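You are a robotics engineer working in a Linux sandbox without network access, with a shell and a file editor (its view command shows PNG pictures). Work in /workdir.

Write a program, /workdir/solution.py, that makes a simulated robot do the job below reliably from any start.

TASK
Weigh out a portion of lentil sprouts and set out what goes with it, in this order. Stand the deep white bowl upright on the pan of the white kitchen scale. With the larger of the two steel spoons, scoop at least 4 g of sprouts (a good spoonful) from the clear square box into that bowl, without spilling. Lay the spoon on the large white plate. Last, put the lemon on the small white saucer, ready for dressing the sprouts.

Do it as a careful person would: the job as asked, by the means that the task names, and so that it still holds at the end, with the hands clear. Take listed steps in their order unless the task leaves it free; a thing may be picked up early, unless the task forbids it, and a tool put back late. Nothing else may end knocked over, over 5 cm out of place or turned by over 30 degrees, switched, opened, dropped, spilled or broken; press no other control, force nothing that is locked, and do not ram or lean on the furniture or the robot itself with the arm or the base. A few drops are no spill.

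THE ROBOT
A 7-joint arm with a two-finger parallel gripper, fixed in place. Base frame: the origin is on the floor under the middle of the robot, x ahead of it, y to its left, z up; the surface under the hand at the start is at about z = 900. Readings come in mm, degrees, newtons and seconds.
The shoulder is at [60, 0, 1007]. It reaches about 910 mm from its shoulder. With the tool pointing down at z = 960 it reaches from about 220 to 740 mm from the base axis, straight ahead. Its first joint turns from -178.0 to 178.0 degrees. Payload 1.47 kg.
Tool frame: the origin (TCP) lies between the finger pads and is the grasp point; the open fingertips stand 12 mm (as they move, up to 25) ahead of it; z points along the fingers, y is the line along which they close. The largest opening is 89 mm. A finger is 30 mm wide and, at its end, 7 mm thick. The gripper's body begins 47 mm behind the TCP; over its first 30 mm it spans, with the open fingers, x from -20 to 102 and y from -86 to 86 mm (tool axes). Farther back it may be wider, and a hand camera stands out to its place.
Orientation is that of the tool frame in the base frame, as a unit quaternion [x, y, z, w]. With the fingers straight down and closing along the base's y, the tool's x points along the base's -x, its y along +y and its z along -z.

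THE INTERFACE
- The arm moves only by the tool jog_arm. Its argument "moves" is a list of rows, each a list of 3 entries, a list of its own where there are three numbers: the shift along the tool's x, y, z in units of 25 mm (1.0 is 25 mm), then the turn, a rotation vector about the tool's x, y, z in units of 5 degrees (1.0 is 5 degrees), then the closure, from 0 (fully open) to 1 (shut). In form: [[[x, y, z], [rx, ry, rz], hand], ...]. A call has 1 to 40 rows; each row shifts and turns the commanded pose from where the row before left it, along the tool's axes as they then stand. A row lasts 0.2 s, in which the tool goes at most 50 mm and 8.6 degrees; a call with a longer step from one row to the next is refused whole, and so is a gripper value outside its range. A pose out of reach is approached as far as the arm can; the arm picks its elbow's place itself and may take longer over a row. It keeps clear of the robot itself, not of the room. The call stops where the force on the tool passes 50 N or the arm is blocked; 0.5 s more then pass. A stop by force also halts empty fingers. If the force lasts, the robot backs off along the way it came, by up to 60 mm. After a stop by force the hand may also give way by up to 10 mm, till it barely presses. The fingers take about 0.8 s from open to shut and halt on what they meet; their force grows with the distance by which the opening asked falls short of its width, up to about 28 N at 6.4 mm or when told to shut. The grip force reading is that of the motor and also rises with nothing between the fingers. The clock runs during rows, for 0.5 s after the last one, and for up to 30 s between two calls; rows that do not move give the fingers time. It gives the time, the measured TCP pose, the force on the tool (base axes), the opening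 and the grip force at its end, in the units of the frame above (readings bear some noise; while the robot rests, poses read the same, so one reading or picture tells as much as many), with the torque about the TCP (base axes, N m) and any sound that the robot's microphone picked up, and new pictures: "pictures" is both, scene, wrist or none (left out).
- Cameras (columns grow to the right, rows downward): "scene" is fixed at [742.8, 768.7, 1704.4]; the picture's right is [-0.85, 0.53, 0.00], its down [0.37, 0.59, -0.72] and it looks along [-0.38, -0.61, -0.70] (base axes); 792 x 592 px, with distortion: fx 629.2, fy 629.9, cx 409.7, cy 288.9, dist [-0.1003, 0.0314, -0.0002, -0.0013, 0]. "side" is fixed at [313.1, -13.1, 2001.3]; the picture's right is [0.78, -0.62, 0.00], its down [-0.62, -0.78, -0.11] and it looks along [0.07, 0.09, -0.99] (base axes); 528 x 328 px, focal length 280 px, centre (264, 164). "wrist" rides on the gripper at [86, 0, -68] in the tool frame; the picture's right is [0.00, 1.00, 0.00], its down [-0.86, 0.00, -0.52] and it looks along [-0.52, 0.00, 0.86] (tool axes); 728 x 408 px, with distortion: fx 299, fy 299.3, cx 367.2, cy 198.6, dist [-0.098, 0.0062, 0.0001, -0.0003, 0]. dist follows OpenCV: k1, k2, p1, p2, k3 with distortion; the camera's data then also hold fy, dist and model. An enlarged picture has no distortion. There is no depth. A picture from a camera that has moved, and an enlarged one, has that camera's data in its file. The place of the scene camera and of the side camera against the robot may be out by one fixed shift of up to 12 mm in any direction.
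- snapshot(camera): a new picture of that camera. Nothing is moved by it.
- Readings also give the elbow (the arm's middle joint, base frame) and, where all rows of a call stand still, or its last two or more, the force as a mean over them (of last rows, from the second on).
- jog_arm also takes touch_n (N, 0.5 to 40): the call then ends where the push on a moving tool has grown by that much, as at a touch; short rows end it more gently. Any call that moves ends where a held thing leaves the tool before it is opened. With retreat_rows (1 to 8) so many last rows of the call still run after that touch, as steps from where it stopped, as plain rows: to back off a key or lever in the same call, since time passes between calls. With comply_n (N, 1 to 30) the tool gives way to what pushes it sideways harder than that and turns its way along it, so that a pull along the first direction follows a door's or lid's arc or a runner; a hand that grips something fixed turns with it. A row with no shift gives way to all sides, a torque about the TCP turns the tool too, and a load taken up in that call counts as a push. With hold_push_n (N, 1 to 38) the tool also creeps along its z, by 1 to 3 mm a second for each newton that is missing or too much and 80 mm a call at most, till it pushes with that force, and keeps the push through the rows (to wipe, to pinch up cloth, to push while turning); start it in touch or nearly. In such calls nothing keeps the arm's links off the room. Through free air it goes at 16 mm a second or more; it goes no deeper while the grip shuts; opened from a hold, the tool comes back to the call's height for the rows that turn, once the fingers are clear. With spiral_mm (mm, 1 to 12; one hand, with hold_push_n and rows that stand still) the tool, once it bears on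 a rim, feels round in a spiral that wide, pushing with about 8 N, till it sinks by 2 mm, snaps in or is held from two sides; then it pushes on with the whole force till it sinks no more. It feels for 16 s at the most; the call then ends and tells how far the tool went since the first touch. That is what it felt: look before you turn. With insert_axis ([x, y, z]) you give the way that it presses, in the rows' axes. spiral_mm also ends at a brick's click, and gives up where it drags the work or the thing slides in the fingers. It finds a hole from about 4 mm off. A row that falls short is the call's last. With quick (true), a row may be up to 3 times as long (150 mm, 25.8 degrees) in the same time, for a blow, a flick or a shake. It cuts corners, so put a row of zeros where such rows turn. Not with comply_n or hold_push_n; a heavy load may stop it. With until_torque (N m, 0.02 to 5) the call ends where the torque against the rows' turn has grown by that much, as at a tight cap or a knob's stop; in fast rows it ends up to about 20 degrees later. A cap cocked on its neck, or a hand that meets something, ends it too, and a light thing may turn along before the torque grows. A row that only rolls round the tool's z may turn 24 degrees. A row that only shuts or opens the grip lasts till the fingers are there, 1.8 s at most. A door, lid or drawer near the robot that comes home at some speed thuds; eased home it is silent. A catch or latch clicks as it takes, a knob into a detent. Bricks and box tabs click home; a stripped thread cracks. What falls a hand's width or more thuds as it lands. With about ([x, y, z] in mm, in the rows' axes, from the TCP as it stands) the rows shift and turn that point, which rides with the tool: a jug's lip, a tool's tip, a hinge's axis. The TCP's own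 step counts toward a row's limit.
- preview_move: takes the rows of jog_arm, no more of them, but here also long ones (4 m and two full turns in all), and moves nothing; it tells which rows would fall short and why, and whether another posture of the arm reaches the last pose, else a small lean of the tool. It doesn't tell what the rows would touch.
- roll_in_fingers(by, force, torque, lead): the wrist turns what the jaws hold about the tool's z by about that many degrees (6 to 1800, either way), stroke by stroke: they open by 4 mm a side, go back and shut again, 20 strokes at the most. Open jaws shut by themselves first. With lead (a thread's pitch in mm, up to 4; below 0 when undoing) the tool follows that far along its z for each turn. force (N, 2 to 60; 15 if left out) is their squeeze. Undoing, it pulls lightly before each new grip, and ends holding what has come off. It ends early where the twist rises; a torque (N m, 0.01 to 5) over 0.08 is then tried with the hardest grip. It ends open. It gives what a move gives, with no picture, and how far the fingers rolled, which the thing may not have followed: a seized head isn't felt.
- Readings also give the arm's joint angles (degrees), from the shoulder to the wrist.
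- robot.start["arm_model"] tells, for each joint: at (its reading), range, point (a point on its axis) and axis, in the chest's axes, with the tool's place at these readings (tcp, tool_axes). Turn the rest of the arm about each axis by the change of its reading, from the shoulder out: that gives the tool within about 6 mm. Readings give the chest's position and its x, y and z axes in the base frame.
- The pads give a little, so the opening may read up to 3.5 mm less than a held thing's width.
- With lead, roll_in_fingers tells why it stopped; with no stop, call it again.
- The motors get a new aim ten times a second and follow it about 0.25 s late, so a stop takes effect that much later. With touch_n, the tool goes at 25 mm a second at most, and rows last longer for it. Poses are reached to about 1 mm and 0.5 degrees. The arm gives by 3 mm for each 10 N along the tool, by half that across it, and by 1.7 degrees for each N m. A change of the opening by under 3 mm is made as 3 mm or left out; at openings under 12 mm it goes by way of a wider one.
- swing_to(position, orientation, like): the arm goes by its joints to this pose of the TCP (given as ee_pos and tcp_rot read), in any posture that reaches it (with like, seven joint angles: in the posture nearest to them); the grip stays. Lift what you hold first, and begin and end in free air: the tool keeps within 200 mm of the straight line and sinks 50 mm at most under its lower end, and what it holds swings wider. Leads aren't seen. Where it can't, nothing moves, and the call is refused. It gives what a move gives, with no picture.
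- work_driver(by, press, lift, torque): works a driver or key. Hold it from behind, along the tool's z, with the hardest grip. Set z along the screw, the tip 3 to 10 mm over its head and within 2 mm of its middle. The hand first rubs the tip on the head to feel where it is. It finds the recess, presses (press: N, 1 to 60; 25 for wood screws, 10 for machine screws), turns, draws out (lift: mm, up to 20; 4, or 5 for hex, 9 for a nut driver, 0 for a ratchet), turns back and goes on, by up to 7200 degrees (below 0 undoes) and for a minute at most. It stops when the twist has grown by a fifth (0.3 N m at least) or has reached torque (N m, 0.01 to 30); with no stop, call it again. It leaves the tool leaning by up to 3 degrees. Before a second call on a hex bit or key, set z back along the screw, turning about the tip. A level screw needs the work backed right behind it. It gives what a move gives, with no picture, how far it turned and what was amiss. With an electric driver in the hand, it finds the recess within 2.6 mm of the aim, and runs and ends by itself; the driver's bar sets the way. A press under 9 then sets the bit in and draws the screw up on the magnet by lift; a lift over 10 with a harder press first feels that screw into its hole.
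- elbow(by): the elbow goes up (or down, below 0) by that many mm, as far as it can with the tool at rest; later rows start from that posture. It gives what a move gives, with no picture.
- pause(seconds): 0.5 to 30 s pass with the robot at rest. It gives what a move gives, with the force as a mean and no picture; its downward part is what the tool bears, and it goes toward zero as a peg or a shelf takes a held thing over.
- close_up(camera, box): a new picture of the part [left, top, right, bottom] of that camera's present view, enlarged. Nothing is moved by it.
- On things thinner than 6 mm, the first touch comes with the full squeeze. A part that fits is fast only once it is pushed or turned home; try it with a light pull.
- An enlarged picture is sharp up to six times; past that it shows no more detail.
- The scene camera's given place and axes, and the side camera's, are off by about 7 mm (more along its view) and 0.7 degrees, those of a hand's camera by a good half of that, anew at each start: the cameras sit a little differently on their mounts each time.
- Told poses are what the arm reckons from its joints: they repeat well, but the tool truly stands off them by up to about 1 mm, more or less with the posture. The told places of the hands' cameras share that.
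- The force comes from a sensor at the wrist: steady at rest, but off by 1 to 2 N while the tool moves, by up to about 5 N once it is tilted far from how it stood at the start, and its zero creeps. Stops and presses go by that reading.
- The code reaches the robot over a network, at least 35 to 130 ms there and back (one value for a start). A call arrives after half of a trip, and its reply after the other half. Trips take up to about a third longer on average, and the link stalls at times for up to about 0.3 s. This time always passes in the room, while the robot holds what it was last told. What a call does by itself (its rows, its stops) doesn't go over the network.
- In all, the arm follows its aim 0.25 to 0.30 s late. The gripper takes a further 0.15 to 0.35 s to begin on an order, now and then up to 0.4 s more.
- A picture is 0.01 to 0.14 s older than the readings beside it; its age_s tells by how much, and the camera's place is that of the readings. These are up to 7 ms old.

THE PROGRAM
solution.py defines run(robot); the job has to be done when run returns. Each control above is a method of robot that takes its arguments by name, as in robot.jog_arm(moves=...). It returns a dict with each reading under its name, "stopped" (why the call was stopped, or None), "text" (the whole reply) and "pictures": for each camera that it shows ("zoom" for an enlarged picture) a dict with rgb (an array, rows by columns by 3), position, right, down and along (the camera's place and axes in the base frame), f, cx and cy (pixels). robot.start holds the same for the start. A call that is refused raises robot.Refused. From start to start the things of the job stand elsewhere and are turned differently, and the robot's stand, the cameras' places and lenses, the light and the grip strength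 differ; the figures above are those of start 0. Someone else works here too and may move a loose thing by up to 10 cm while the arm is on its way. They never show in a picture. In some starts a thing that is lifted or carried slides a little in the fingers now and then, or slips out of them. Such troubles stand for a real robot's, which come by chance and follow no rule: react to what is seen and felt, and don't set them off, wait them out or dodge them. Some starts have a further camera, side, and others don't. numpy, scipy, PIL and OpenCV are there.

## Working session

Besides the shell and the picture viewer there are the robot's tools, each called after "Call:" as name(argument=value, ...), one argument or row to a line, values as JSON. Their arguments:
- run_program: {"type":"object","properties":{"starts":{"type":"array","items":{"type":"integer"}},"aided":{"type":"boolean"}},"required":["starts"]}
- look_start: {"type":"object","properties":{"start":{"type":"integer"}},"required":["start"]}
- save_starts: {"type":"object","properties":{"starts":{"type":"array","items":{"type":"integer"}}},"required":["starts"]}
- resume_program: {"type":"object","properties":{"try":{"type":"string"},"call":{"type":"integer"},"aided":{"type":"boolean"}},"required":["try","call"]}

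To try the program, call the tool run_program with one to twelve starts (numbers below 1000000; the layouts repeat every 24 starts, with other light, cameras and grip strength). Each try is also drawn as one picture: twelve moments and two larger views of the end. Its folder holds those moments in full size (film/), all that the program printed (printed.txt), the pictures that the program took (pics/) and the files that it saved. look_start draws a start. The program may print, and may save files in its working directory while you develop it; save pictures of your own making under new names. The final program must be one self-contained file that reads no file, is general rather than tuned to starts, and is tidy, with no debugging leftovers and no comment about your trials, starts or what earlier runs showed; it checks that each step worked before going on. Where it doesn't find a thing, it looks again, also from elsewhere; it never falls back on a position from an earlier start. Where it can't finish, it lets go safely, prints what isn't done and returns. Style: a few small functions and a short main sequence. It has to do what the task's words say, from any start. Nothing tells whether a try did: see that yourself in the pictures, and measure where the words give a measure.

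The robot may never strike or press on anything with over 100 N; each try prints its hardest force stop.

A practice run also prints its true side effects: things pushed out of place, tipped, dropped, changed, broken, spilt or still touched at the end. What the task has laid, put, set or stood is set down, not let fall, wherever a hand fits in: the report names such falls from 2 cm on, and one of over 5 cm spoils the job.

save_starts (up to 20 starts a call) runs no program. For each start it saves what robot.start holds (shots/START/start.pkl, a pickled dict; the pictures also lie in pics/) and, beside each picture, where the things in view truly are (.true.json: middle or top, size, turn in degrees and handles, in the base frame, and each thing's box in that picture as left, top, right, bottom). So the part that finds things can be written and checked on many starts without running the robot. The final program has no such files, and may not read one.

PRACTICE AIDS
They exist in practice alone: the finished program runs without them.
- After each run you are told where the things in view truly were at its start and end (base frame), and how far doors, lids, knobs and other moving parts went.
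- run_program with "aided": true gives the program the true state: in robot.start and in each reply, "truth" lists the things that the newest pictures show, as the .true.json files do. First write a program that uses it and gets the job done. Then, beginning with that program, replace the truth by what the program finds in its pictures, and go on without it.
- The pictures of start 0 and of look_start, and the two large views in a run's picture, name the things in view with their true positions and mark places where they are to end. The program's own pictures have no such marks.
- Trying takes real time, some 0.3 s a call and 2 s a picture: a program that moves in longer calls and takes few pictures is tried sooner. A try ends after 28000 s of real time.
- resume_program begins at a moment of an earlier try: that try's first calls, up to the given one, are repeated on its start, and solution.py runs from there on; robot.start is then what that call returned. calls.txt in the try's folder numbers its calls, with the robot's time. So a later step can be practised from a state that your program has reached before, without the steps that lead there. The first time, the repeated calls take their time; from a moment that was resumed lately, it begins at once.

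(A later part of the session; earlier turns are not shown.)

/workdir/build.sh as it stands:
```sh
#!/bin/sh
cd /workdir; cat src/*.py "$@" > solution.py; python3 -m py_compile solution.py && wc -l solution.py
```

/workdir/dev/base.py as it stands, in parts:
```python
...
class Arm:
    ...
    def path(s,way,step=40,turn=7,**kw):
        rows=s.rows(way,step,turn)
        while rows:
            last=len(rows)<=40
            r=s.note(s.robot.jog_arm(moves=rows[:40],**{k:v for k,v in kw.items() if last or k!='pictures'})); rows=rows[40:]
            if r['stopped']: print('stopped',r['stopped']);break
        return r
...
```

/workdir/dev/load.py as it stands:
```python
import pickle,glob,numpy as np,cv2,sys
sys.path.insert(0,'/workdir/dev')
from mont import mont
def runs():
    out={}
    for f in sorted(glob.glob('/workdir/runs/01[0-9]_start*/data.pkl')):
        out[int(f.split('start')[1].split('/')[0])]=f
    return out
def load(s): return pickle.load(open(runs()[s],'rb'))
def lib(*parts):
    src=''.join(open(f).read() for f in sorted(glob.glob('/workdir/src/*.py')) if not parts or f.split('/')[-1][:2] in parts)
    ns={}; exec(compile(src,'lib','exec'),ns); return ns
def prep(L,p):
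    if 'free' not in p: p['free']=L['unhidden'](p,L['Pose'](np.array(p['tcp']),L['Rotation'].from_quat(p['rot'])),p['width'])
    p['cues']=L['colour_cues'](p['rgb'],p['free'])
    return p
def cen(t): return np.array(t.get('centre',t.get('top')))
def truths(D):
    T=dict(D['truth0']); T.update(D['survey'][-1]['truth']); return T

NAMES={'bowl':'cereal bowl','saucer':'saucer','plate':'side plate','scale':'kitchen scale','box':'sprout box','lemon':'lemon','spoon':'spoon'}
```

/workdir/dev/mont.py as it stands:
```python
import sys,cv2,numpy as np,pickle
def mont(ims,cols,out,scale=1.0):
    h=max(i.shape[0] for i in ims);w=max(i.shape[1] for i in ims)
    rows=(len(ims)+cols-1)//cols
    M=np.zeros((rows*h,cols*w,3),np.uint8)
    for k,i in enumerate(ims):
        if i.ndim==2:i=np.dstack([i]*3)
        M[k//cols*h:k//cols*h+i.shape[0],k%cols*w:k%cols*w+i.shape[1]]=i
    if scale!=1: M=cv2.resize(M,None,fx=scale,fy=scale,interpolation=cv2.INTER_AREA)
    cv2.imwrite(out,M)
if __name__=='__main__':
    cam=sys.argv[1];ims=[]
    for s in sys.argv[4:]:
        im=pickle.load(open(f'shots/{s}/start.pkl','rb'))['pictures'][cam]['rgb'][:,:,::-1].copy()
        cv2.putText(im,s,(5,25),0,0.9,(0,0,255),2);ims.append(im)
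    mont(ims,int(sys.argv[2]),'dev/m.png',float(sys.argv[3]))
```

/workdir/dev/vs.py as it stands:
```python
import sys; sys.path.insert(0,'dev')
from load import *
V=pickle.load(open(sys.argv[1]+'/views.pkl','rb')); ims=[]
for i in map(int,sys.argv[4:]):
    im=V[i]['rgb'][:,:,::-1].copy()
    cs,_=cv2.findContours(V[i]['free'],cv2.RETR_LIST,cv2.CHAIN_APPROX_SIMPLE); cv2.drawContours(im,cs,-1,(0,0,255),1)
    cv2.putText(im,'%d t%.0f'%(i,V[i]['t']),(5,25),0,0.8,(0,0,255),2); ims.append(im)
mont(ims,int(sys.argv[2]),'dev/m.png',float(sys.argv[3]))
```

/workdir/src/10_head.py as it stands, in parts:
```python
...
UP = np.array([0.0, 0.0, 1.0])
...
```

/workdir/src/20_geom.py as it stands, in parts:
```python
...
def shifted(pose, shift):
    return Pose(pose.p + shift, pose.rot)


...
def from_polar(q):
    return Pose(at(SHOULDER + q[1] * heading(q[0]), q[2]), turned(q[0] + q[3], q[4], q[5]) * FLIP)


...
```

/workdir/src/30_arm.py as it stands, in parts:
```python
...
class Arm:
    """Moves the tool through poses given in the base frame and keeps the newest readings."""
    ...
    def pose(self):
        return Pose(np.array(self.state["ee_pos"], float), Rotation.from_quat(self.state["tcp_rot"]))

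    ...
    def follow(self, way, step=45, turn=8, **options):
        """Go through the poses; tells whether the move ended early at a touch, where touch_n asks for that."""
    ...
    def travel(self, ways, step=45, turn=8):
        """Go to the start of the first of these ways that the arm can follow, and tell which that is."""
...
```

```bash
cd /workdir; sed -n '18,130p' runs/018_start79/log.txt | cut -c1-200 | grep -v "^[0-9.]* \[.* 88.7 *$"
```

```text
  see saucer r680 v7 0.86 [210. 664.] 0.0 err [ 0. -5.]
36.7 [  19  400 1180    0    0    0] [ 19 -11   0  94   0  98   0] F [-0.2, -0.1, 0.2] w 49.9   
38.2 [   9  454 1075    0    0   20] [ 11  -3 -12 104  19  83 -13] F [-0.3, -0.4, 1.0] w 49.9   
  see bowl r130 v8 0.74 [494. 153.] 0.0 err [-2. -3.]
40.0 [   9  453 1074    1    0   20] [ 11  -4 -12 104  19  83 -13] F [-0.4, 0.1, 0.6] w 49.9   
43.2 [   9  453 1012    0    0   20] [ 11  -3 -12 114  20  74 -16] F [-0.1, -0.1, 0.0] w 49.9   touch
  see bowl r30 v9 0.50 [494. 153.] 0.0 err [-2. -3.]
47.4 [ 10 452 966  -1   0  20] [ 12  -1 -11 120  21  66 -18] F [-0.4, -0.1, 0.4] w 49.9   touch
49.0 [ 10 453 966  -1   0  20] [ 12  -1 -11 120  21  66 -17] F [-0.1, -0.1, 0.4] w 12.8   
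50.7 [  10  453 1011   -1    0   20] [ 12  -3 -11 114  20  73 -15] F [0.0, -0.3, -3.0] w 12.8 bowl  
54.6 [  33  588 1024  -90    0   20] [ 27   7   6 106  -1  48  91] F [-0.4, -0.2, -3.6] w 12.8 bowl  
  MOVED kitchen scale [606.0, 349.0, 909.0] -45.0 -> [646.0, 467.0, 909.0] -29.0 tilt 0
  in hand bowl off [3. 2. 1.] tilt 2 w 12.8
  see scale r130 v10 0.27 [702. 441.] 24 err [ 56. -26.]
58.2 [  33  562 1093  -90    0   20] [ 27   0   6 102   0  57  90] F [-0.6, -0.2, -3.8] w 12.8 bowl  
  in hand bowl off [4. 1. 0.] tilt 1 w 12.8
  see scale r130 v11 0.41 [641. 464.] 61 err [-5. -3.]
61.1 [  40  566 1093  -97    0   20] [ 31   1  10 101  -4  58 100] F [-0.4, -0.2, -3.7] w 12.8 bowl  
  in hand bowl off [3. 1. 1.] tilt 1 w 12.8
  see scale r130 v12 0.86 [641. 464.] 61 err [-5. -3.]
64.9 [  39  687 1025  -91    0   20] [32 28 10 77 -6 56 94] F [-0.8, -0.2, -3.5] w 12.8 bowl  
  in hand bowl off [3. 1. 1.] tilt 2 w 12.8
  see scale r130 v13 0.63 [642. 468.] 62 err [-4.  1.]
67.7 [  39  690 1024  -90    0   20] [32 28 10 76 -6 56 93] F [-0.5, -0.1, -3.3] w 12.8 bowl  
69.6 [ 39 690 997 -91   0  20] [32 29 10 80 -6 52 94] F [-0.5, -0.1, -3.2] w 12.8 bowl  touch
  in hand bowl off [3. 1. 1.] tilt 1 w 12.8
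  see scale r30 v14 0.60 [643. 468.] 62 err [-3.  1.]
73.9 [ 39 690 984 -91   0  20] [32 29 10 82 -6 49 94] F [-0.3, 0.2, -2.1] w 12.8 bowl stopped in row 13: the force on the tool changed by as much  touch
75.1 [ 39 691 984 -90   0  20] [32 29 10 82 -6 49 94] F [-1.0, 0.2, -0.3] w 38.3   
76.3 [  39  679 1016  -90    0   20] [32 26 10 82 -6 53 93] F [-0.7, 0.4, -0.6] w 38.3   
77.5 [  39  679 1076  -90    0   20] [32 26 10 72 -5 62 93] F [-0.5, -0.1, -0.7] w 38.3   
80.8 [  45  592 1095   -8  -36    0] [ 28  -2  18 113  -8  34  14] F [-0.4, 0.6, -0.6] w 38.3   
  MOVED cereal bowl [653.0, 486.0, 967.0] 76.0 -> [652.0, 487.0, 952.0] 77.0 tilt 0
  see display r130 v15 0.81 [603. 389.] 63 err None
  read 333
84.0 [  39  627 1092    0  -39    0] [ 25   3  15 110  -2  28   1] F [-1.4, 0.0, -0.5] w 38.3   
  see bowl on scale r130 v16 0.47 [651. 485.] 0.0 err [-1. -2.]
89.1 [  56  400 1180    0    0    0] [ 55 -11   1  94   0  97   0] F [-0.5, 0.0, 0.3] w 34.5   
90.6 [  56  380 1039  -11  -22    0] [ 51 -36   6 144  -1  50  12] F [-0.7, 0.0, -0.6] w 34.5   
  see spoon r130 v17 0.65 [273. 314.] 44 err [-3. -4.]
93.0 [  56  377 1038  -12  -22    0] [ 51 -37   6 145  -1  50  14] F [-0.6, 0.6, -0.3] w 34.5   
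96.6 [ 56 377 967 -12 -22   0] [ 50 -34   8 155  -1  37  14] F [-0.1, 0.3, 0.2] w 34.5   touch
  see spoon r30 v18 0.58 [273. 312.] 45 err [-3. -6.]
100.6 [ 56 388 929 -11 -22   0] [ 49 -27   9 156  -3  29  15] F [-0.5, 0.3, 0.1] w 34.5   touch
102.0 [ 56 388 930 -12 -22   0] [ 49 -27   9 156  -3  29  16] F [-0.7, 0.0, -0.1] w 7.2   
SETBACK the spoon slipped out of the fingers
103.5 [ 56 388 950 -12 -22   0] [ 49 -29   9 154  -2  33  15] F [-0.2, -0.2, -0.1] w 0.0  stopped in row 4: the held thing left the tool; the commande 
105.2 [  56  388 1080  -12  -22    0] [ 49 -35   7 137  -1  57  12] F [-0.4, -0.1, -0.1] w 0.0   
  MOVED spoon [276.0, 318.0, 909.0] 45.0 -> [273.0, 315.0, 909.0] 44.0 tilt 0
  see spoon r680 v26 0.59 [272. 314.] 43 err [-1. -1.]
135.8 [  56  400 1180    0    0    0] [ 52 -11   4  94   1  98  -1] F [-0.2, -0.1, 0.1] w 33.9   
137.3 [  56  376 1038  -13  -22    0] [ 51 -37   6 145  -2  51  15] F [-0.2, 0.2, 0.1] w 33.9   
  see spoon r130 v27 0.66 [270. 310.] 43 err [-3. -5.]
139.5 [  56  373 1038  -13  -22    0] [ 51 -38   6 146  -2  51  15] F [-0.2, 0.5, -0.6] w 33.9   
143.1 [ 56 372 967 -13 -22   0] [ 50 -35   8 155  -2  38  16] F [-0.4, 0.2, -0.4] w 33.9   touch
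  see spoon r30 v28 0.58 [270. 309.] 44 err [-3. -6.]
147.1 [ 56 382 930 -13 -22   0] [ 49 -28   8 158  -3  29  16] F [-0.4, 0.2, -0.1] w 33.9   touch
148.5 [ 56 382 930 -13 -22   0] [ 49 -28   8 158  -3  29  16] F [-0.3, 0.1, 0.0] w 7.2   
149.9 [ 56 383 950 -13 -22   0] [ 50 -30   8 156  -2  33  16] F [-0.5, 0.5, -1.0] w 7.2 spoon  
151.2 [  56  382 1030  -13  -22    0] [ 51 -36   6 146  -2  49  15] F [-0.7, 0.3, -0.7] w 7.2 spoon  
152.7 [  60  504 1081  -41  -22    0] [ 41  -8  24 113 -14  60  52] F [-0.2, 0.3, -0.2] w 7.2 spoon  
  in hand spoon off [ 5. -0. -0.] tilt 4 w 7.2
  see box r130 v29 0.75 [398. 470.] 42 err [-5. -4.]
154.6 [  61  503 1080  -42  -22    0] [ 41  -8  24 112 -14  61  52] F [-0.2, 0.1, -0.5] w 7.2 spoon  
157.0 [  58  532 1061  -38   16    0] [ 39  25  21  69   2 100  39] F [0.9, 0.5, 0.4] w 7.2 spoon  touch
  in hand spoon off [5. 0. 0.] tilt 39 w 7.2
  see box r30 v30 0.47 [400. 472.] 47 err [-3. -2.]
159.0 [  57  536 1037  -38   18    0] [38 27 21 70  2 98 39] F [0.5, 0.0, 0.5] w 7.2 spoon  
163.4 [  57  544 1027  -37  -25    0] [ 42  -1  20 114 -22  49  54] F [0.1, 0.0, -0.8] w 7.2 spoon  
  no way [  40.  707. 1010.  -56.   26.   60.] would fall short: row 4 (row 4: the arm is stretched; short by 3.0 mm and 3.0 degrees; another posture of the arm reaches the last pose)
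  no way [  39.  705. 1010.  -41.   26.   60.] would fall short: row 4, 5 (row 4: the arm is stretched; short by 3.0 mm and 3.0 degrees; another posture of the arm reaches the last pose)
  no way [  41.  712. 1010.  -70.   26.   60.] would fall short: row 4 (row 4: the arm is stretched; short by 4.0 mm and 7.0 degrees; another posture of the arm reaches the last pose)
  no way [  38.  707. 1010.  -27.   26.   60.] would fall short: row 5, 6, 7 (row 5: the arm is stretched; short by 3.0 mm and 5.0 degrees; another posture of the arm reaches the last pose)
SETBACK out of reach
166.8 [  56  382 1029  -13  -22    0] [ 52 -36   5 146  -2  48  15] F [0.2, 0.1, -0.7] w 7.2 spoon  
171.0 [ 56 383 942 -13 -22   0] [ 51 -30   7 156  -3  32  17] F [-0.3, 0.1, -0.4] w 7.2 spoon  touch
173.7 [ 56 382 930 -13 -22   0] [ 50 -28   7 158  -4  29  18] F [-0.3, -0.1, 1.0] w 7.2 spoon stopped in row 11: the force on the tool changed by as much  touch
174.9 [ 56 382 930 -12 -22   0] [ 50 -28   7 158  -4  29  17] F [-0.2, 0.0, 0.2] w 32.8   
176.3 [ 56 369 963 -13 -22   0] [ 52 -35   7 156  -2  37  16] F [-0.4, 0.4, -0.4] w 32.8   
177.3 [  56  370 1023  -13  -22    0] [ 52 -38   6 148  -2  48  15] F [-0.4, -0.2, -0.5] w 32.8   
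178.3 [  56  370 1079  -13  -22    0] [ 51 -39   6 140  -1  58  14] F [-0.3, 0.3, -0.6] w 32.8   
  MOVED spoon [330.0, 446.0, 1046.0] 20.0 -> [274.0, 314.0, 909.0] 43.0 tilt 4
  see spoon r680 v38 0.56 [273. 313.] 42 err [-1. -1.]
208.9 [  56  400 1180    0    0    0] [ 52 -11   3  94   0  98   0] F [0.5, 0.1, 0.0] w 33.9   
210.4 [  56  376 1038  -14  -22    0] [ 51 -37   7 145  -2  51  16] F [-0.6, -0.2, -0.2] w 33.9   
  see spoon r130 v39 0.62 [271. 310.] 42 err [-3. -4.]
212.6 [  56  372 1038  -14  -22    0] [ 51 -38   7 146  -2  51  16] F [-0.2, 0.4, 0.0] w 33.9   
216.2 [ 56 373 967 -14 -22   0] [ 50 -34   8 155  -2  38  16] F [-0.1, 0.0, 0.0] w 33.9   touch
  see spoon r30 v40 0.57 [270. 309.] 42 err [-4. -5.]
220.1 [ 55 383 930 -14 -22   0] [ 48 -28   9 157  -3  29  18] F [-0.5, 0.0, -0.1] w 33.9   touch
221.5 [ 55 383 930 -14 -22   0] [ 48 -28   9 157  -3  29  18] F [-0.5, -0.1, -0.1] w 7.2   
222.9 [ 55 383 951 -14 -22   0] [ 49 -30   9 155  -2  34  17] F [-0.1, 0.2, -0.9] w 7.2 spoon  
224.1 [  55  383 1030  -14  -22    0] [ 50 -36   7 146  -2  48  16] F [0.3, 0.1, -0.7] w 7.2 spoon  
225.8 [  60  503 1081  -41  -22    0] [ 41  -8  24 112 -14  61  52] F [-0.1, 0.2, -0.8] w 7.2 spoon  
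  in hand spoon off [ 5.  0. -0.] tilt 13 w 7.2
```

View /workdir/runs/018_start79/film.png

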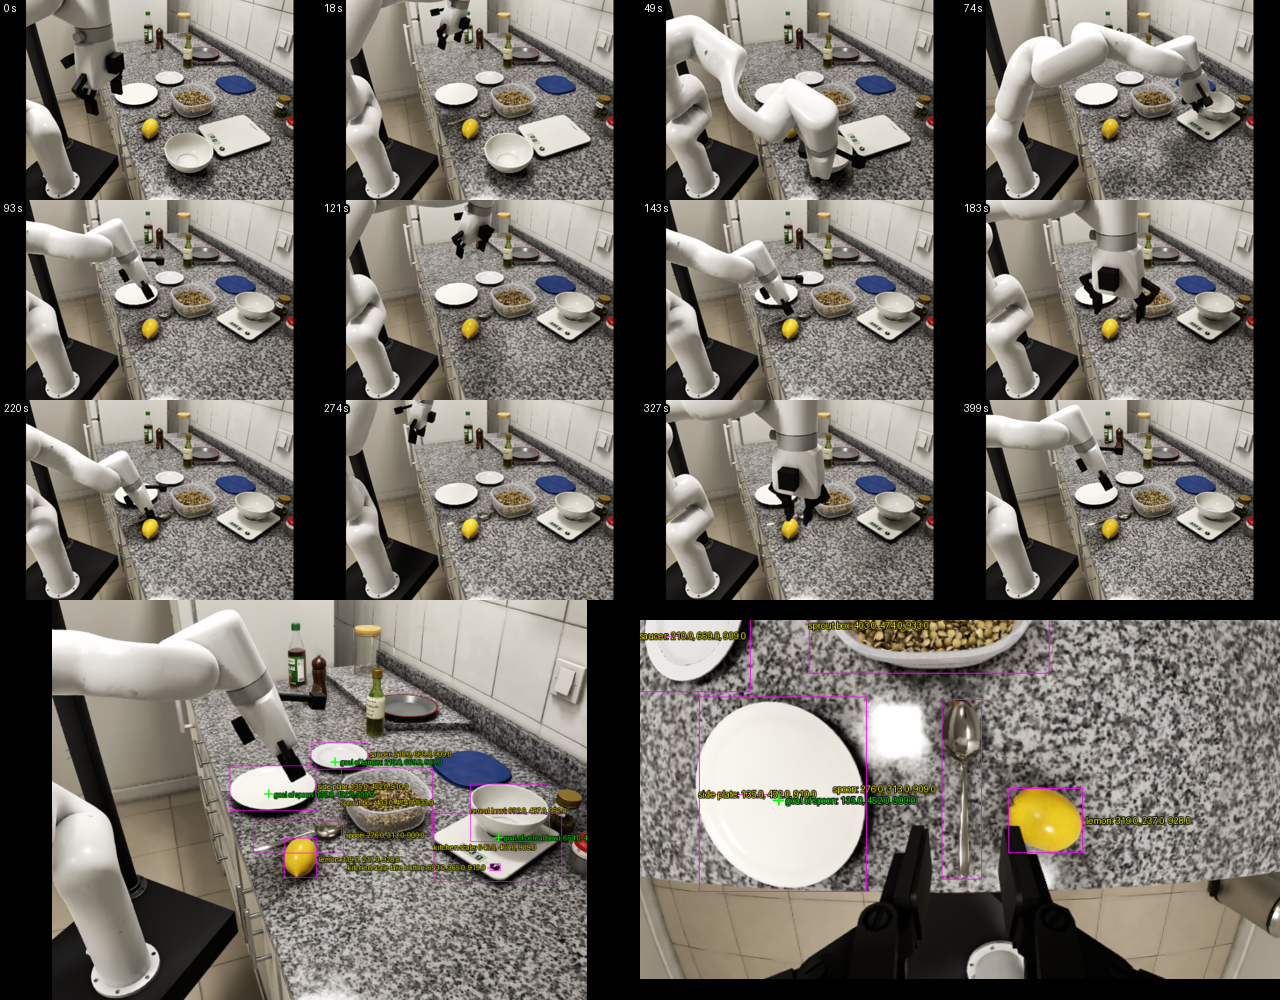

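```bash
cd /workdir && grep -H "MOVED\|SETBACK\|no way" runs/018*/log.txt | grep -v "start79" | grep -v "952.0\] \|92[23].0\] \|932.0\] " | cut -c1-200; sed -n 30,46p runs/018_start79/calls.txt | cut -c1-220; python3 dev/vs.py runs/018_start79 2 0.8 9 10 11 12
```

```text
runs/018_start64/log.txt:  MOVED spoon [381.0, 250.0, 909.0] -111.0 -> [387.0, 346.0, 909.0] -111.0 tilt 4
runs/018_start64/log.txt:SETBACK got no grip on the spoon
runs/018_start64/log.txt:  MOVED spoon [387.0, 346.0, 909.0] -111.0 -> [406.0, 336.0, 909.0] -124.0 tilt 14
runs/018_start76/log.txt:  MOVED spoon [194.0, 371.0, 909.0] -148.0 -> [142.0, 429.0, 909.0] -152.0 tilt 14
30 36.8 s preview_move
31 38.2 s jog_arm
32 39.0 s jog_arm
33 39.2 s preview_move
34 40.0 s jog_arm
35 43.2 s jog_arm
36 44.0 s jog_arm
37 47.4 s jog_arm
38 49.0 s jog_arm
39 50.7 s jog_arm
40 50.8 s preview_move
41 54.6 s jog_arm
42 56.2 s jog_arm
43 56.6 s preview_move
44 58.2 s jog_arm
45 59.0 s jog_arm
46 59.5 s preview_move
```

View /workdir/dev/m.png

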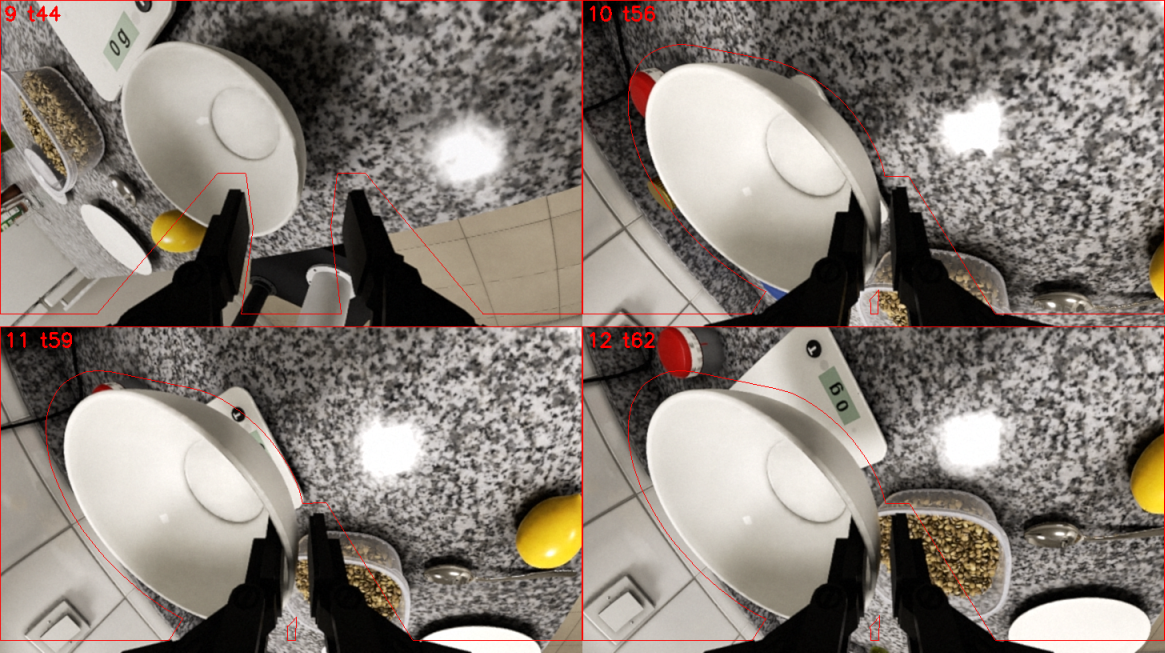

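```bash
cd /workdir && cat > dev/e9.py <<'E'


def run(robot):
    arm=Arm(robot); arm.closure=1.0
    def rep():
        s=robot.snapshot(camera='scene'); print(s.get('t'),arm.pose.p.round(),[(t['name'],t['centre'],t['yaw']) for t in s['truth'] if t['name'] in('kitchen scale','cereal bowl')])
    rep()
    arm.follow([shifted(arm.pose,60*UP)],step=10); rep()
    arm.travel([[from_polar([33,588,1084,-90,0,20])]],30,6); rep()
    arm.follow([shifted(arm.pose,-60*UP)],step=10); rep()
E
./build.sh dev/e9.py
```

```text
830 solution.py
```

Call:
resume_program(
  try="018_start79",
  call=39,
  aided=true,
)

```text
start 79: the program ran to its end; ended at 58 s after 8 calls; force stops 0; side effects: soak bowl is still touched; picture: runs/019_start79/film.png
truly, at the start (base frame, mm): cereal bowl middle [496.0, 156.0, 934.0], turned 134.0 degrees; kitchen scale pan top [619.0, 362.0, 918.0], turned -45.0 degrees; spoon middle [276.0, 318.0, 909.0], turned 45.0 degrees; sprout box middle [403.0, 474.0, 933.0], turned -45.0 degrees; side plate middle [135.0, 452.0, 910.0], turned -42.0 degrees; lemon middle [319.0, 237.0, 928.0], turned 108.0 degrees; saucer middle [210.0, 669.0, 909.0], turned 131.0 degrees; kitchen scale tare button middle [584.0, 249.0, 919.0], slid to -0.0 (shut 0.0, open 2.0)
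truly, at the end (base frame, mm): cereal bowl middle [606.0, 354.0, 963.0], turned 72.0 degrees; kitchen scale pan top [619.0, 362.0, 918.0], turned -45.0 degrees; spoon middle [276.0, 318.0, 909.0], turned 45.0 degrees; sprout box middle [403.0, 474.0, 933.0], turned -45.0 degrees; side plate middle [135.0, 452.0, 910.0], turned -42.0 degrees; lemon middle [319.0, 237.0, 928.0], turned 108.0 degrees; saucer middle [210.0, 669.0, 909.0], turned 131.0 degrees; kitchen scale middle [606.0, 349.0, 909.0], turned -45.0 degrees; kitchen scale tare button middle [584.0, 249.0, 919.0], slid to -0.0 (shut 0.0, open 2.0); dial middle [813.0, 460.0, 948.0], turned to 0.0 degrees (shut 0.0, open 355.0); kitchen timer middle [813.0, 460.0, 917.0], turned -45.0 degrees; jar lid middle [767.0, 577.0, 974.0], turned -45.0 degrees; lentil jar middle [767.0, 577.0, 939.0], turned -45.0 degrees; kettle switch middle [885.0, 243.0, 938.0], turned to 0.0 degrees (shut 0.0, open 14.0); sponge middle [810.0, 39.0, 916.0]; kettle middle [972.0, 291.0, 1014.0], turned -75.0 degrees
truly, parts that move: kitchen scale tare button slides from 0 (shut) to 2 (open) mm: -0 at the start, -0 to -0 on the way, -0 at the end; kettle switch turns from 0 (shut) to 14 (open) degrees: 0 at the start, 0 to 0 on the way, 0 at the end; dial turns from 0 (shut) to 355 (open) degrees: 0 at the start, 0 to 0 on the way, 0 at the end
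None [ 506.   80. 1011.] [('cereal bowl', [494.0, 155.0, 980.0], 136.0), ('kitchen scale', [606.0, 349.0, 909.0], -45.0)]
None [ 506.   80. 1071.] [('cereal bowl', [498.0, 124.0, 992.0], 144.0), ('kitchen scale', [606.0, 349.0, 909.0], -45.0)]
None [ 553.  320. 1085.] [('cereal bowl', [590.0, 346.0, 1007.0], 78.0), ('kitchen scale', [606.0, 349.0, 909.0], -45.0)]
None [ 553.  320. 1024.] [('cereal bowl', [606.0, 354.0, 963.0], 72.0), ('kitchen scale', [606.0, 349.0, 909.0], -45.0)]
```

```bash
cd /workdir && ls runs/019_start79/pics runs/019_start79/film; cat runs/019_start79/calls.txt | tail -9; python3 - <<'E'
import cv2,glob,sys
sys.path.insert(0,'dev')
from mont import mont
fs=sorted(glob.glob('runs/019_start79/pics/*scene.png'))[-4:]
mont([cv2.resize(cv2.imread(f)[100:520,250:792],None,fx=1.2,fy=1.2) for f in fs],2,'dev/m.png',1)
E
```

```text
runs/019_start79/film:
00_0s.png
01_6s.png
02_12s.png
03_18s.png
04_35s.png
05_43s.png
06_49s.png
07_51s.png
08_53s.png
09_56s.png
10_58s.png
11_58s.png

runs/019_start79/pics:
047_scene.json
047_scene.png
049_scene.json
049_scene.png
052_scene.json
052_scene.png
054_scene.json
054_scene.png
39 50.7 s jog_arm
40 50.8 s snapshot
41 52.6 s jog_arm
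42 52.7 s snapshot
43 52.8 s preview_move
44 55.8 s jog_arm
45 55.9 s snapshot
46 57.7 s jog_arm
47 57.8 s snapshot
```

View /workdir/dev/m.png

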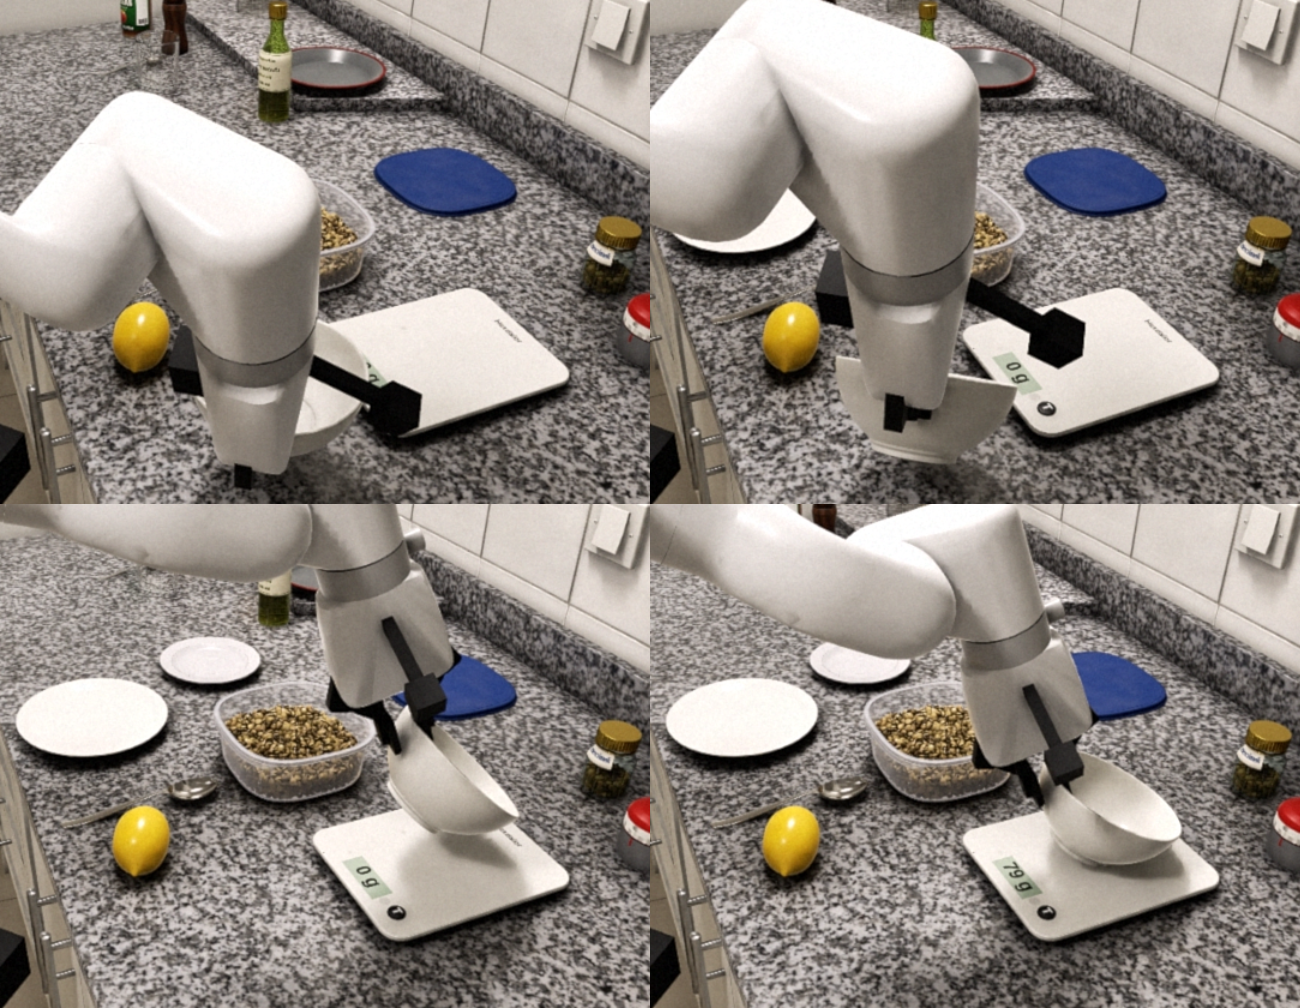

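```bash
cd /workdir && cat > dev/e9.py <<'E'


def run(robot):
    arm=Arm(robot); arm.closure=1.0
    def rep():
        a=arm.state; s=robot.snapshot(camera='scene'); print('%.1f'%a['t'],arm.pose.p.round(),a['width'],a['grasp_force'],a['force'],a['ft_torque'],a['stopped'],[(t['centre'],t['tilt']) for t in s['truth'] if t['name'] in('cereal bowl',)])
    rep()
    for k in range(6):
        arm.follow([shifted(arm.pose,10*UP)],step=10); rep()
    for k in range(3):
        arm.follow([arm.pose]*4); rep()
    print(arm.state['text'])
E
./build.sh dev/e9.py
```

```text
832 solution.py
```

Call:
resume_program(
  try="018_start79",
  call=39,
  aided=true,
)

```text
start 79: the program ran to its end; ended at 61 s after 19 calls; force stops 0; side effects: soak bowl is still touched; picture: runs/020_start79/film.png
truly, at the start (base frame, mm): cereal bowl middle [496.0, 156.0, 934.0], turned 134.0 degrees; kitchen scale pan top [619.0, 362.0, 918.0], turned -45.0 degrees; spoon middle [276.0, 318.0, 909.0], turned 45.0 degrees; sprout box middle [403.0, 474.0, 933.0], turned -45.0 degrees; side plate middle [135.0, 452.0, 910.0], turned -42.0 degrees; lemon middle [319.0, 237.0, 928.0], turned 108.0 degrees; saucer middle [210.0, 669.0, 909.0], turned 131.0 degrees; kitchen scale tare button middle [584.0, 249.0, 919.0], slid to -0.0 (shut 0.0, open 2.0)
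truly, at the end (base frame, mm): cereal bowl middle [497.0, 132.0, 1000.0], turned 141.0 degrees; kitchen scale pan top [619.0, 362.0, 918.0], turned -45.0 degrees; spoon middle [276.0, 318.0, 909.0], turned 45.0 degrees; sprout box middle [403.0, 474.0, 933.0], turned -45.0 degrees; side plate middle [135.0, 452.0, 910.0], turned -42.0 degrees; lemon middle [319.0, 237.0, 928.0], turned 108.0 degrees; saucer middle [210.0, 669.0, 909.0], turned 131.0 degrees; kitchen scale tare button middle [584.0, 249.0, 919.0], slid to -0.0 (shut 0.0, open 2.0); kitchen scale middle [606.0, 349.0, 909.0], turned -45.0 degrees; sponge middle [810.0, 39.0, 916.0]; kettle switch middle [885.0, 243.0, 938.0], turned to 0.0 degrees (shut 0.0, open 14.0)
truly, parts that move: kitchen scale tare button slides from 0 (shut) to 2 (open) mm: -0 at the start, -0 to -0 on the way, -0 at the end; kettle switch turns from 0 (shut) to 14 (open) degrees: 0 at the start, 0 to 0 on the way, 0 at the end
50.7 [ 506.   80. 1011.] 12.8 25.5 [0.0, -0.3, -3.0] [-0.2, -0.02, -0.03] None [([494.0, 155.0, 980.0], 1)]
51.6 [ 506.   80. 1021.] 12.8 25.9 [0.0, -0.3, -3.4] [-0.18, -0.01, -0.02] None [([493.0, 155.0, 990.0], 1)]
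52.5 [ 506.   80. 1031.] 12.8 26.1 [-0.5, 0.0, -3.1] [-0.24, -0.07, -0.04] None [([493.0, 155.0, 1000.0], 1)]
53.4 [ 506.   79. 1041.] 22.0 7.5 [-0.3, -0.8, -2.1] [-0.01, -0.01, -0.02] None [([497.0, 131.0, 970.0], 34)]
54.3 [ 506.   79. 1051.] 22.9 25.8 [-0.2, 0.0, -3.6] [-0.15, -0.04, -0.04] None [([497.0, 131.0, 980.0], 34)]
55.2 [ 505.   80. 1061.] 22.9 25.8 [-0.3, -0.4, -2.9] [-0.11, -0.04, -0.03] None [([497.0, 131.0, 990.0], 34)]
56.2 [ 505.   80. 1070.] 22.9 26.2 [-0.6, -0.2, -3.5] [-0.1, -0.08, -0.04] None [([497.0, 132.0, 1000.0], 34)]
57.7 [ 505.   80. 1070.] 22.9 26.2 [-0.6, -0.3, -3.5] [-0.08, -0.08, -0.04] None [([497.0, 132.0, 1000.0], 34)]
59.2 [ 505.   80. 1070.] 22.9 25.6 [-0.7, -0.3, -3.5] [-0.09, -0.09, -0.04] None [([497.0, 132.0, 1000.0], 34)]
60.8 [ 505.   80. 1070.] 22.9 26.1 [-0.7, -0.2, -3.6] [-0.1, -0.09, -0.04] None [([497.0, 132.0, 1000.0], 34)]
t: 60.8
ee_pos: [505.3, 80.3, 1070.4]
tcp_rot: [0.982, 0.079, -0.016, -0.172]
force: [-0.7, -0.2, -3.6]
mean force: [-0.67, -0.25, -3.53]
ft_torque: [-0.1, -0.09, -0.04]
width: 22.9
grasp_force: 26.1
joint angles: [11.3, -3.9, -10.7, 105.7, 19.1, 81.9, -11.9]
elbow: [92.8, -3.0, 1303.1]
joints allow a turn about the tool's z of: [180.0, -160.0]
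chest position: [0.0, 0.0, 1006.9]
chest axes: [[1.0, 0.0, -0.0001], [0.0, 1.0, 0.0], [0.0001, 0.0, 1.0]]
```

```bash
cd /workdir && for s in 64 76; do grep -B6 -A14 -m1 "MOVED spoon" runs/018_start$s/log.txt | cut -c1-200; echo; done; grep -h "in hand" runs/018*/log.txt | awk '{print $3}' | sort | uniq -c; python3 - <<'E'
import glob,re,collections,numpy as np
D=collections.defaultdict(list)
for f in glob.glob('runs/018*/log.txt'):
    for l in open(f):
        m=re.match(r'  see (.*) r(\d+) v\d+ ([-\d.]+) .* err \[(.*)\]',l)
        if m: D[m[1],m[2]].append((float(m[3]),np.linalg.norm([float(x) for x in m[4].split()]),f[9:16]))
for k in sorted(D): 
    A=sorted(D[k]); print(k,len(A),'low',[(a[0],round(a[1]),a[2][-2:]) for a in A[:3]],'med',A[len(A)//2][0],'maxerr',sorted(round(a[1]) for a in A)[-3:])
E
```

```text
  see bowl on scale r130 v13 0.44 [652. -35.] 0.0 err [ 4. -2.]
83.3 [  38  401 1180    0    0    0] [ 38 -11   0  93   0  98   0] F [0.0, 0.0, -0.2] w 34.0   
88.0 [  39  415 1037 -149  -30    0] [ 25  12  24  92 -15 106 159] F [0.0, -0.5, -0.1] w 34.0   
  see spoon r130 v14 0.53 [380. 249.] 250 err [-1. -1.]
90.4 [  39  414 1037 -149  -30    0] [ 25  11  24  92 -15 106 159] F [-0.2, -0.3, -0.2] w 34.0   
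94.1 [  39  414  964 -148  -30    0] [ 25  13  23 102 -15  95 161] F [-0.3, -0.5, 0.0] w 34.0   touch
  MOVED spoon [381.0, 250.0, 909.0] -111.0 -> [387.0, 346.0, 909.0] -111.0 tilt 4
  see spoon r30 v15 0.23 [390. 255.] 251 err [  3. -91.]
97.9 [  38  401  932 -148  -30    0] [ 24  12  22 109 -16  88 162] F [0.3, -0.5, 1.9] w 34.0   touch
99.3 [  38  401  931 -148  -30    0] [ 24  12  22 109 -16  88 162] F [-0.8, 0.0, 1.9] w 0.0   
101.4 [  37  401  932 -148  -30    0] [ 24  12  22 109 -16  88 162] F [-0.3, -0.9, 2.2] w 34.0   
102.6 [  39  415  962 -149  -30    0] [ 26  13  23 102 -16  94 162] F [-0.3, -0.4, -0.3] w 34.0   
103.6 [  39  416 1021 -149  -30    0] [ 26  12  23  94 -15 103 160] F [-0.5, -0.5, -0.4] w 34.0   
SETBACK got no grip on the spoon
104.6 [  39  417 1080 -149  -30    0] [ 27  12  22  84 -16 113 158] F [-0.2, -0.6, -0.3] w 34.0   
109.4 [  38  400 1180    0    0    0] [ 37 -11   1  93   0  98   0] F [-0.1, 0.1, -0.1] w 34.0   
114.1 [  39  415 1037 -149  -30    0] [ 26  11  23  92 -15 105 159] F [-0.4, -0.4, 0.3] w 34.0   
  MOVED spoon [387.0, 346.0, 909.0] -111.0 -> [406.0, 336.0, 909.0] -124.0 tilt 14
  see spoon r130 v16 0.59 [406. 334.] 237 err [ 0. -2.]
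116.7 [  44  491 1037 -167  -30    0] [ 35  34  21  60 -14 118 175] F [-0.4, -0.5, -0.3] w 34.0   
  see spoon r130 v17 0.54 [406. 336.] 237 err [0. 0.]

  see bowl on scale r130 v13 0.50 [586. 398.] 0.0 err [ 1. -2.]
76.9 [  69  400 1180    0    0    0] [ 71 -11  -1  94   0  98   0] F [0.3, 0.2, -0.3] w 33.6   
83.0 [  68  404 1038  144  -30    0] [  81    8  -23   96   16  104 -155] F [1.3, -0.7, -0.9] w 33.6   
  see spoon r130 v14 0.79 [198. 371.] 212 err [4. 0.]
85.2 [  69  405 1037  143  -30    0] [  81    8  -23   96   16  103 -154] F [1.1, -0.8, -1.1] w 33.6   
88.8 [ 69 404 964 143 -30   0] [  80   10  -22  106   16   93 -157] F [1.2, -1.1, -1.0] w 33.6   touch
  MOVED spoon [194.0, 371.0, 909.0] -148.0 -> [142.0, 429.0, 909.0] -152.0 tilt 14
  see spoon r30 v15 0.33 [233. 354.] 314 err [ 91. -75.]
91.6 [  69  404 1037  143  -30    0] [  79    8  -20   96   16  103 -154] F [1.1, -0.8, -0.9] w 33.6   
92.5 [  69  405 1038  144  -30    0] [  79    8  -20   96   16  104 -154] F [1.1, -1.0, -0.9] w 33.6   
  see spoon r130 v16 0.79 [147. 429.] 208 err [ 5. -0.]
94.9 [  77  445 1037  130  -30    0] [  87   13  -23   91   22  102 -144] F [1.4, -0.5, -1.0] w 33.6   
  see spoon r130 v17 0.79 [145. 429.] 209 err [ 3. -0.]
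97.0 [  78  444 1036  131  -30    0] [  87   13  -23   91   22  102 -145] F [1.7, -0.5, -0.8] w 33.6   
100.7 [ 78 445 965 131 -30   0] [  86   15  -21  100   23   92 -149] F [1.4, -0.4, -0.8] w 33.6   touch
  see spoon r30 v18 0.77 [145. 429.] 209 err [ 3. -0.]
104.7 [ 79 434 931 130 -30   0] [  87   14  -20  107   22   85 -149] F [1.8, -0.4, -0.7] w 33.6   touch
106.1 [ 79 434 931 130 -30   0] [  87   14  -20  107   22   85 -149] F [1.5, -0.4, -0.5] w 7.3   
107.5 [ 79 434 950 130 -30   0] [  86   12  -19  105   22   88 -148] F [1.1, -0.7, -1.6] w 7.3 spoon  
108.7 [  79  433 1030  129  -30    0] [  85   10  -18   95   21   99 -144] F [1.2, -0.5, -1.7] w 7.3 spoon  
116.0 [  65  511 1081  -41  -30    0] [ 53 -10  19 117 -24  54  59] F [-0.5, 0.6, -0.9] w 6.7 spoon  

     27 bowl
     22 lemon
     85 spoon
('bowl', '130') 12 low [(0.65, 4, '80'), (0.68, 4, '75'), (0.7, 1, '81')] med 0.74 maxerr [4, 5, 6]
('bowl', '30') 12 low [(0.5, 4, '79'), (0.56, 2, '78'), (0.57, 6, '80')] med 0.67 maxerr [4, 6, 8]
('bowl', '680') 12 low [(0.67, 1, '62'), (0.79, 1, '80'), (0.79, 4, '75')] med 0.8 maxerr [4, 4, 4]
('bowl on scale', '130') 23 low [(0.42, 4, '81'), (0.44, 4, '64'), (0.47, 2, '79')] med 0.55 maxerr [6, 6, 6]
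('bowl on scale', '30') 11 low [(0.5, 6, '81'), (0.52, 2, '74'), (0.56, 4, '65')] med 0.57 maxerr [6, 7, 8]
('box', '130') 15 low [(0.69, 2, '73'), (0.71, 5, '76'), (0.73, 6, '79')] med 0.77 maxerr [6, 6, 6]
('box', '30') 15 low [(0.44, 4, '79'), (0.46, 4, '79'), (0.46, 4, '79')] med 0.6 maxerr [4, 5, 8]
('box', '680') 12 low [(0.51, 9, '74'), (0.54, 7, '76'), (0.59, 5, '79')] med 0.69 maxerr [7, 7, 9]
('lemon', '130') 22 low [(0.78, 4, '74'), (0.8, 6, '80'), (0.81, 7, '76')] med 0.86 maxerr [7, 9, 11]
('lemon', '30') 11 low [(0.79, 4, '65'), (0.82, 8, '75'), (0.85, 3, '64')] med 0.86 maxerr [6, 6, 8]
('lemon', '680') 12 low [(0.77, 3, '64'), (0.82, 1, '74'), (0.83, 2, '79')] med 0.83 maxerr [5, 5, 6]
('plate', '130') 11 low [(0.7, 4, '73'), (0.71, 2, '76'), (0.75, 2, '64')] med 0.83 maxerr [3, 4, 5]
('plate', '30') 11 low [(0.57, 2, '62'), (0.65, 4, '73'), (0.69, 2, '76')] med 0.76 maxerr [2, 4, 4]
('plate', '680') 12 low [(0.68, 1, '62'), (0.72, 4, '73'), (0.78, 2, '75')] med 0.81 maxerr [4, 4, 4]
('saucer', '130') 11 low [(0.66, 1, '65'), (0.71, 3, '62'), (0.72, 2, '81')] med 0.76 maxerr [3, 3, 4]
('saucer', '30') 11 low [(0.67, 3, '62'), (0.69, 2, '65'), (0.72, 4, '76')] med 0.76 maxerr [3, 3, 4]
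('saucer', '680') 12 low [(0.82, 8, '76'), (0.85, 4, '73'), (0.85, 9, '74')] med 0.87 maxerr [8, 9, 10]
('scale', '130') 15 low [(0.27, 62, '79'), (0.41, 6, '79'), (0.58, 1, '62')] med 0.79 maxerr [6, 6, 62]
('scale', '30') 12 low [(0.59, 1, '62'), (0.6, 3, '79'), (0.68, 4, '73')] med 0.87 maxerr [4, 4, 4]
('scale', '680') 12 low [(0.71, 4, '62'), (0.72, 6, '78'), (0.74, 4, '79')] med 0.76 maxerr [6, 6, 6]
('spoon', '130') 20 low [(0.53, 1, '64'), (0.54, 0, '64'), (0.59, 2, '64')] med 0.68 maxerr [6, 7, 7]
('spoon', '30') 18 low [(0.23, 91, '64'), (0.33, 118, '76'), (0.53, 6, '79')] med 0.64 maxerr [7, 91, 118]
('spoon', '680') 16 low [(0.56, 1, '79'), (0.56, 2, '79'), (0.56, 2, '79')] med 0.65 maxerr [4, 4, 5]
('spoon on plate', '130') 11 low [(0.54, 9, '74'), (0.57, 6, '64'), (0.64, 6, '76')] med 0.67 maxerr [6, 6, 9]
```

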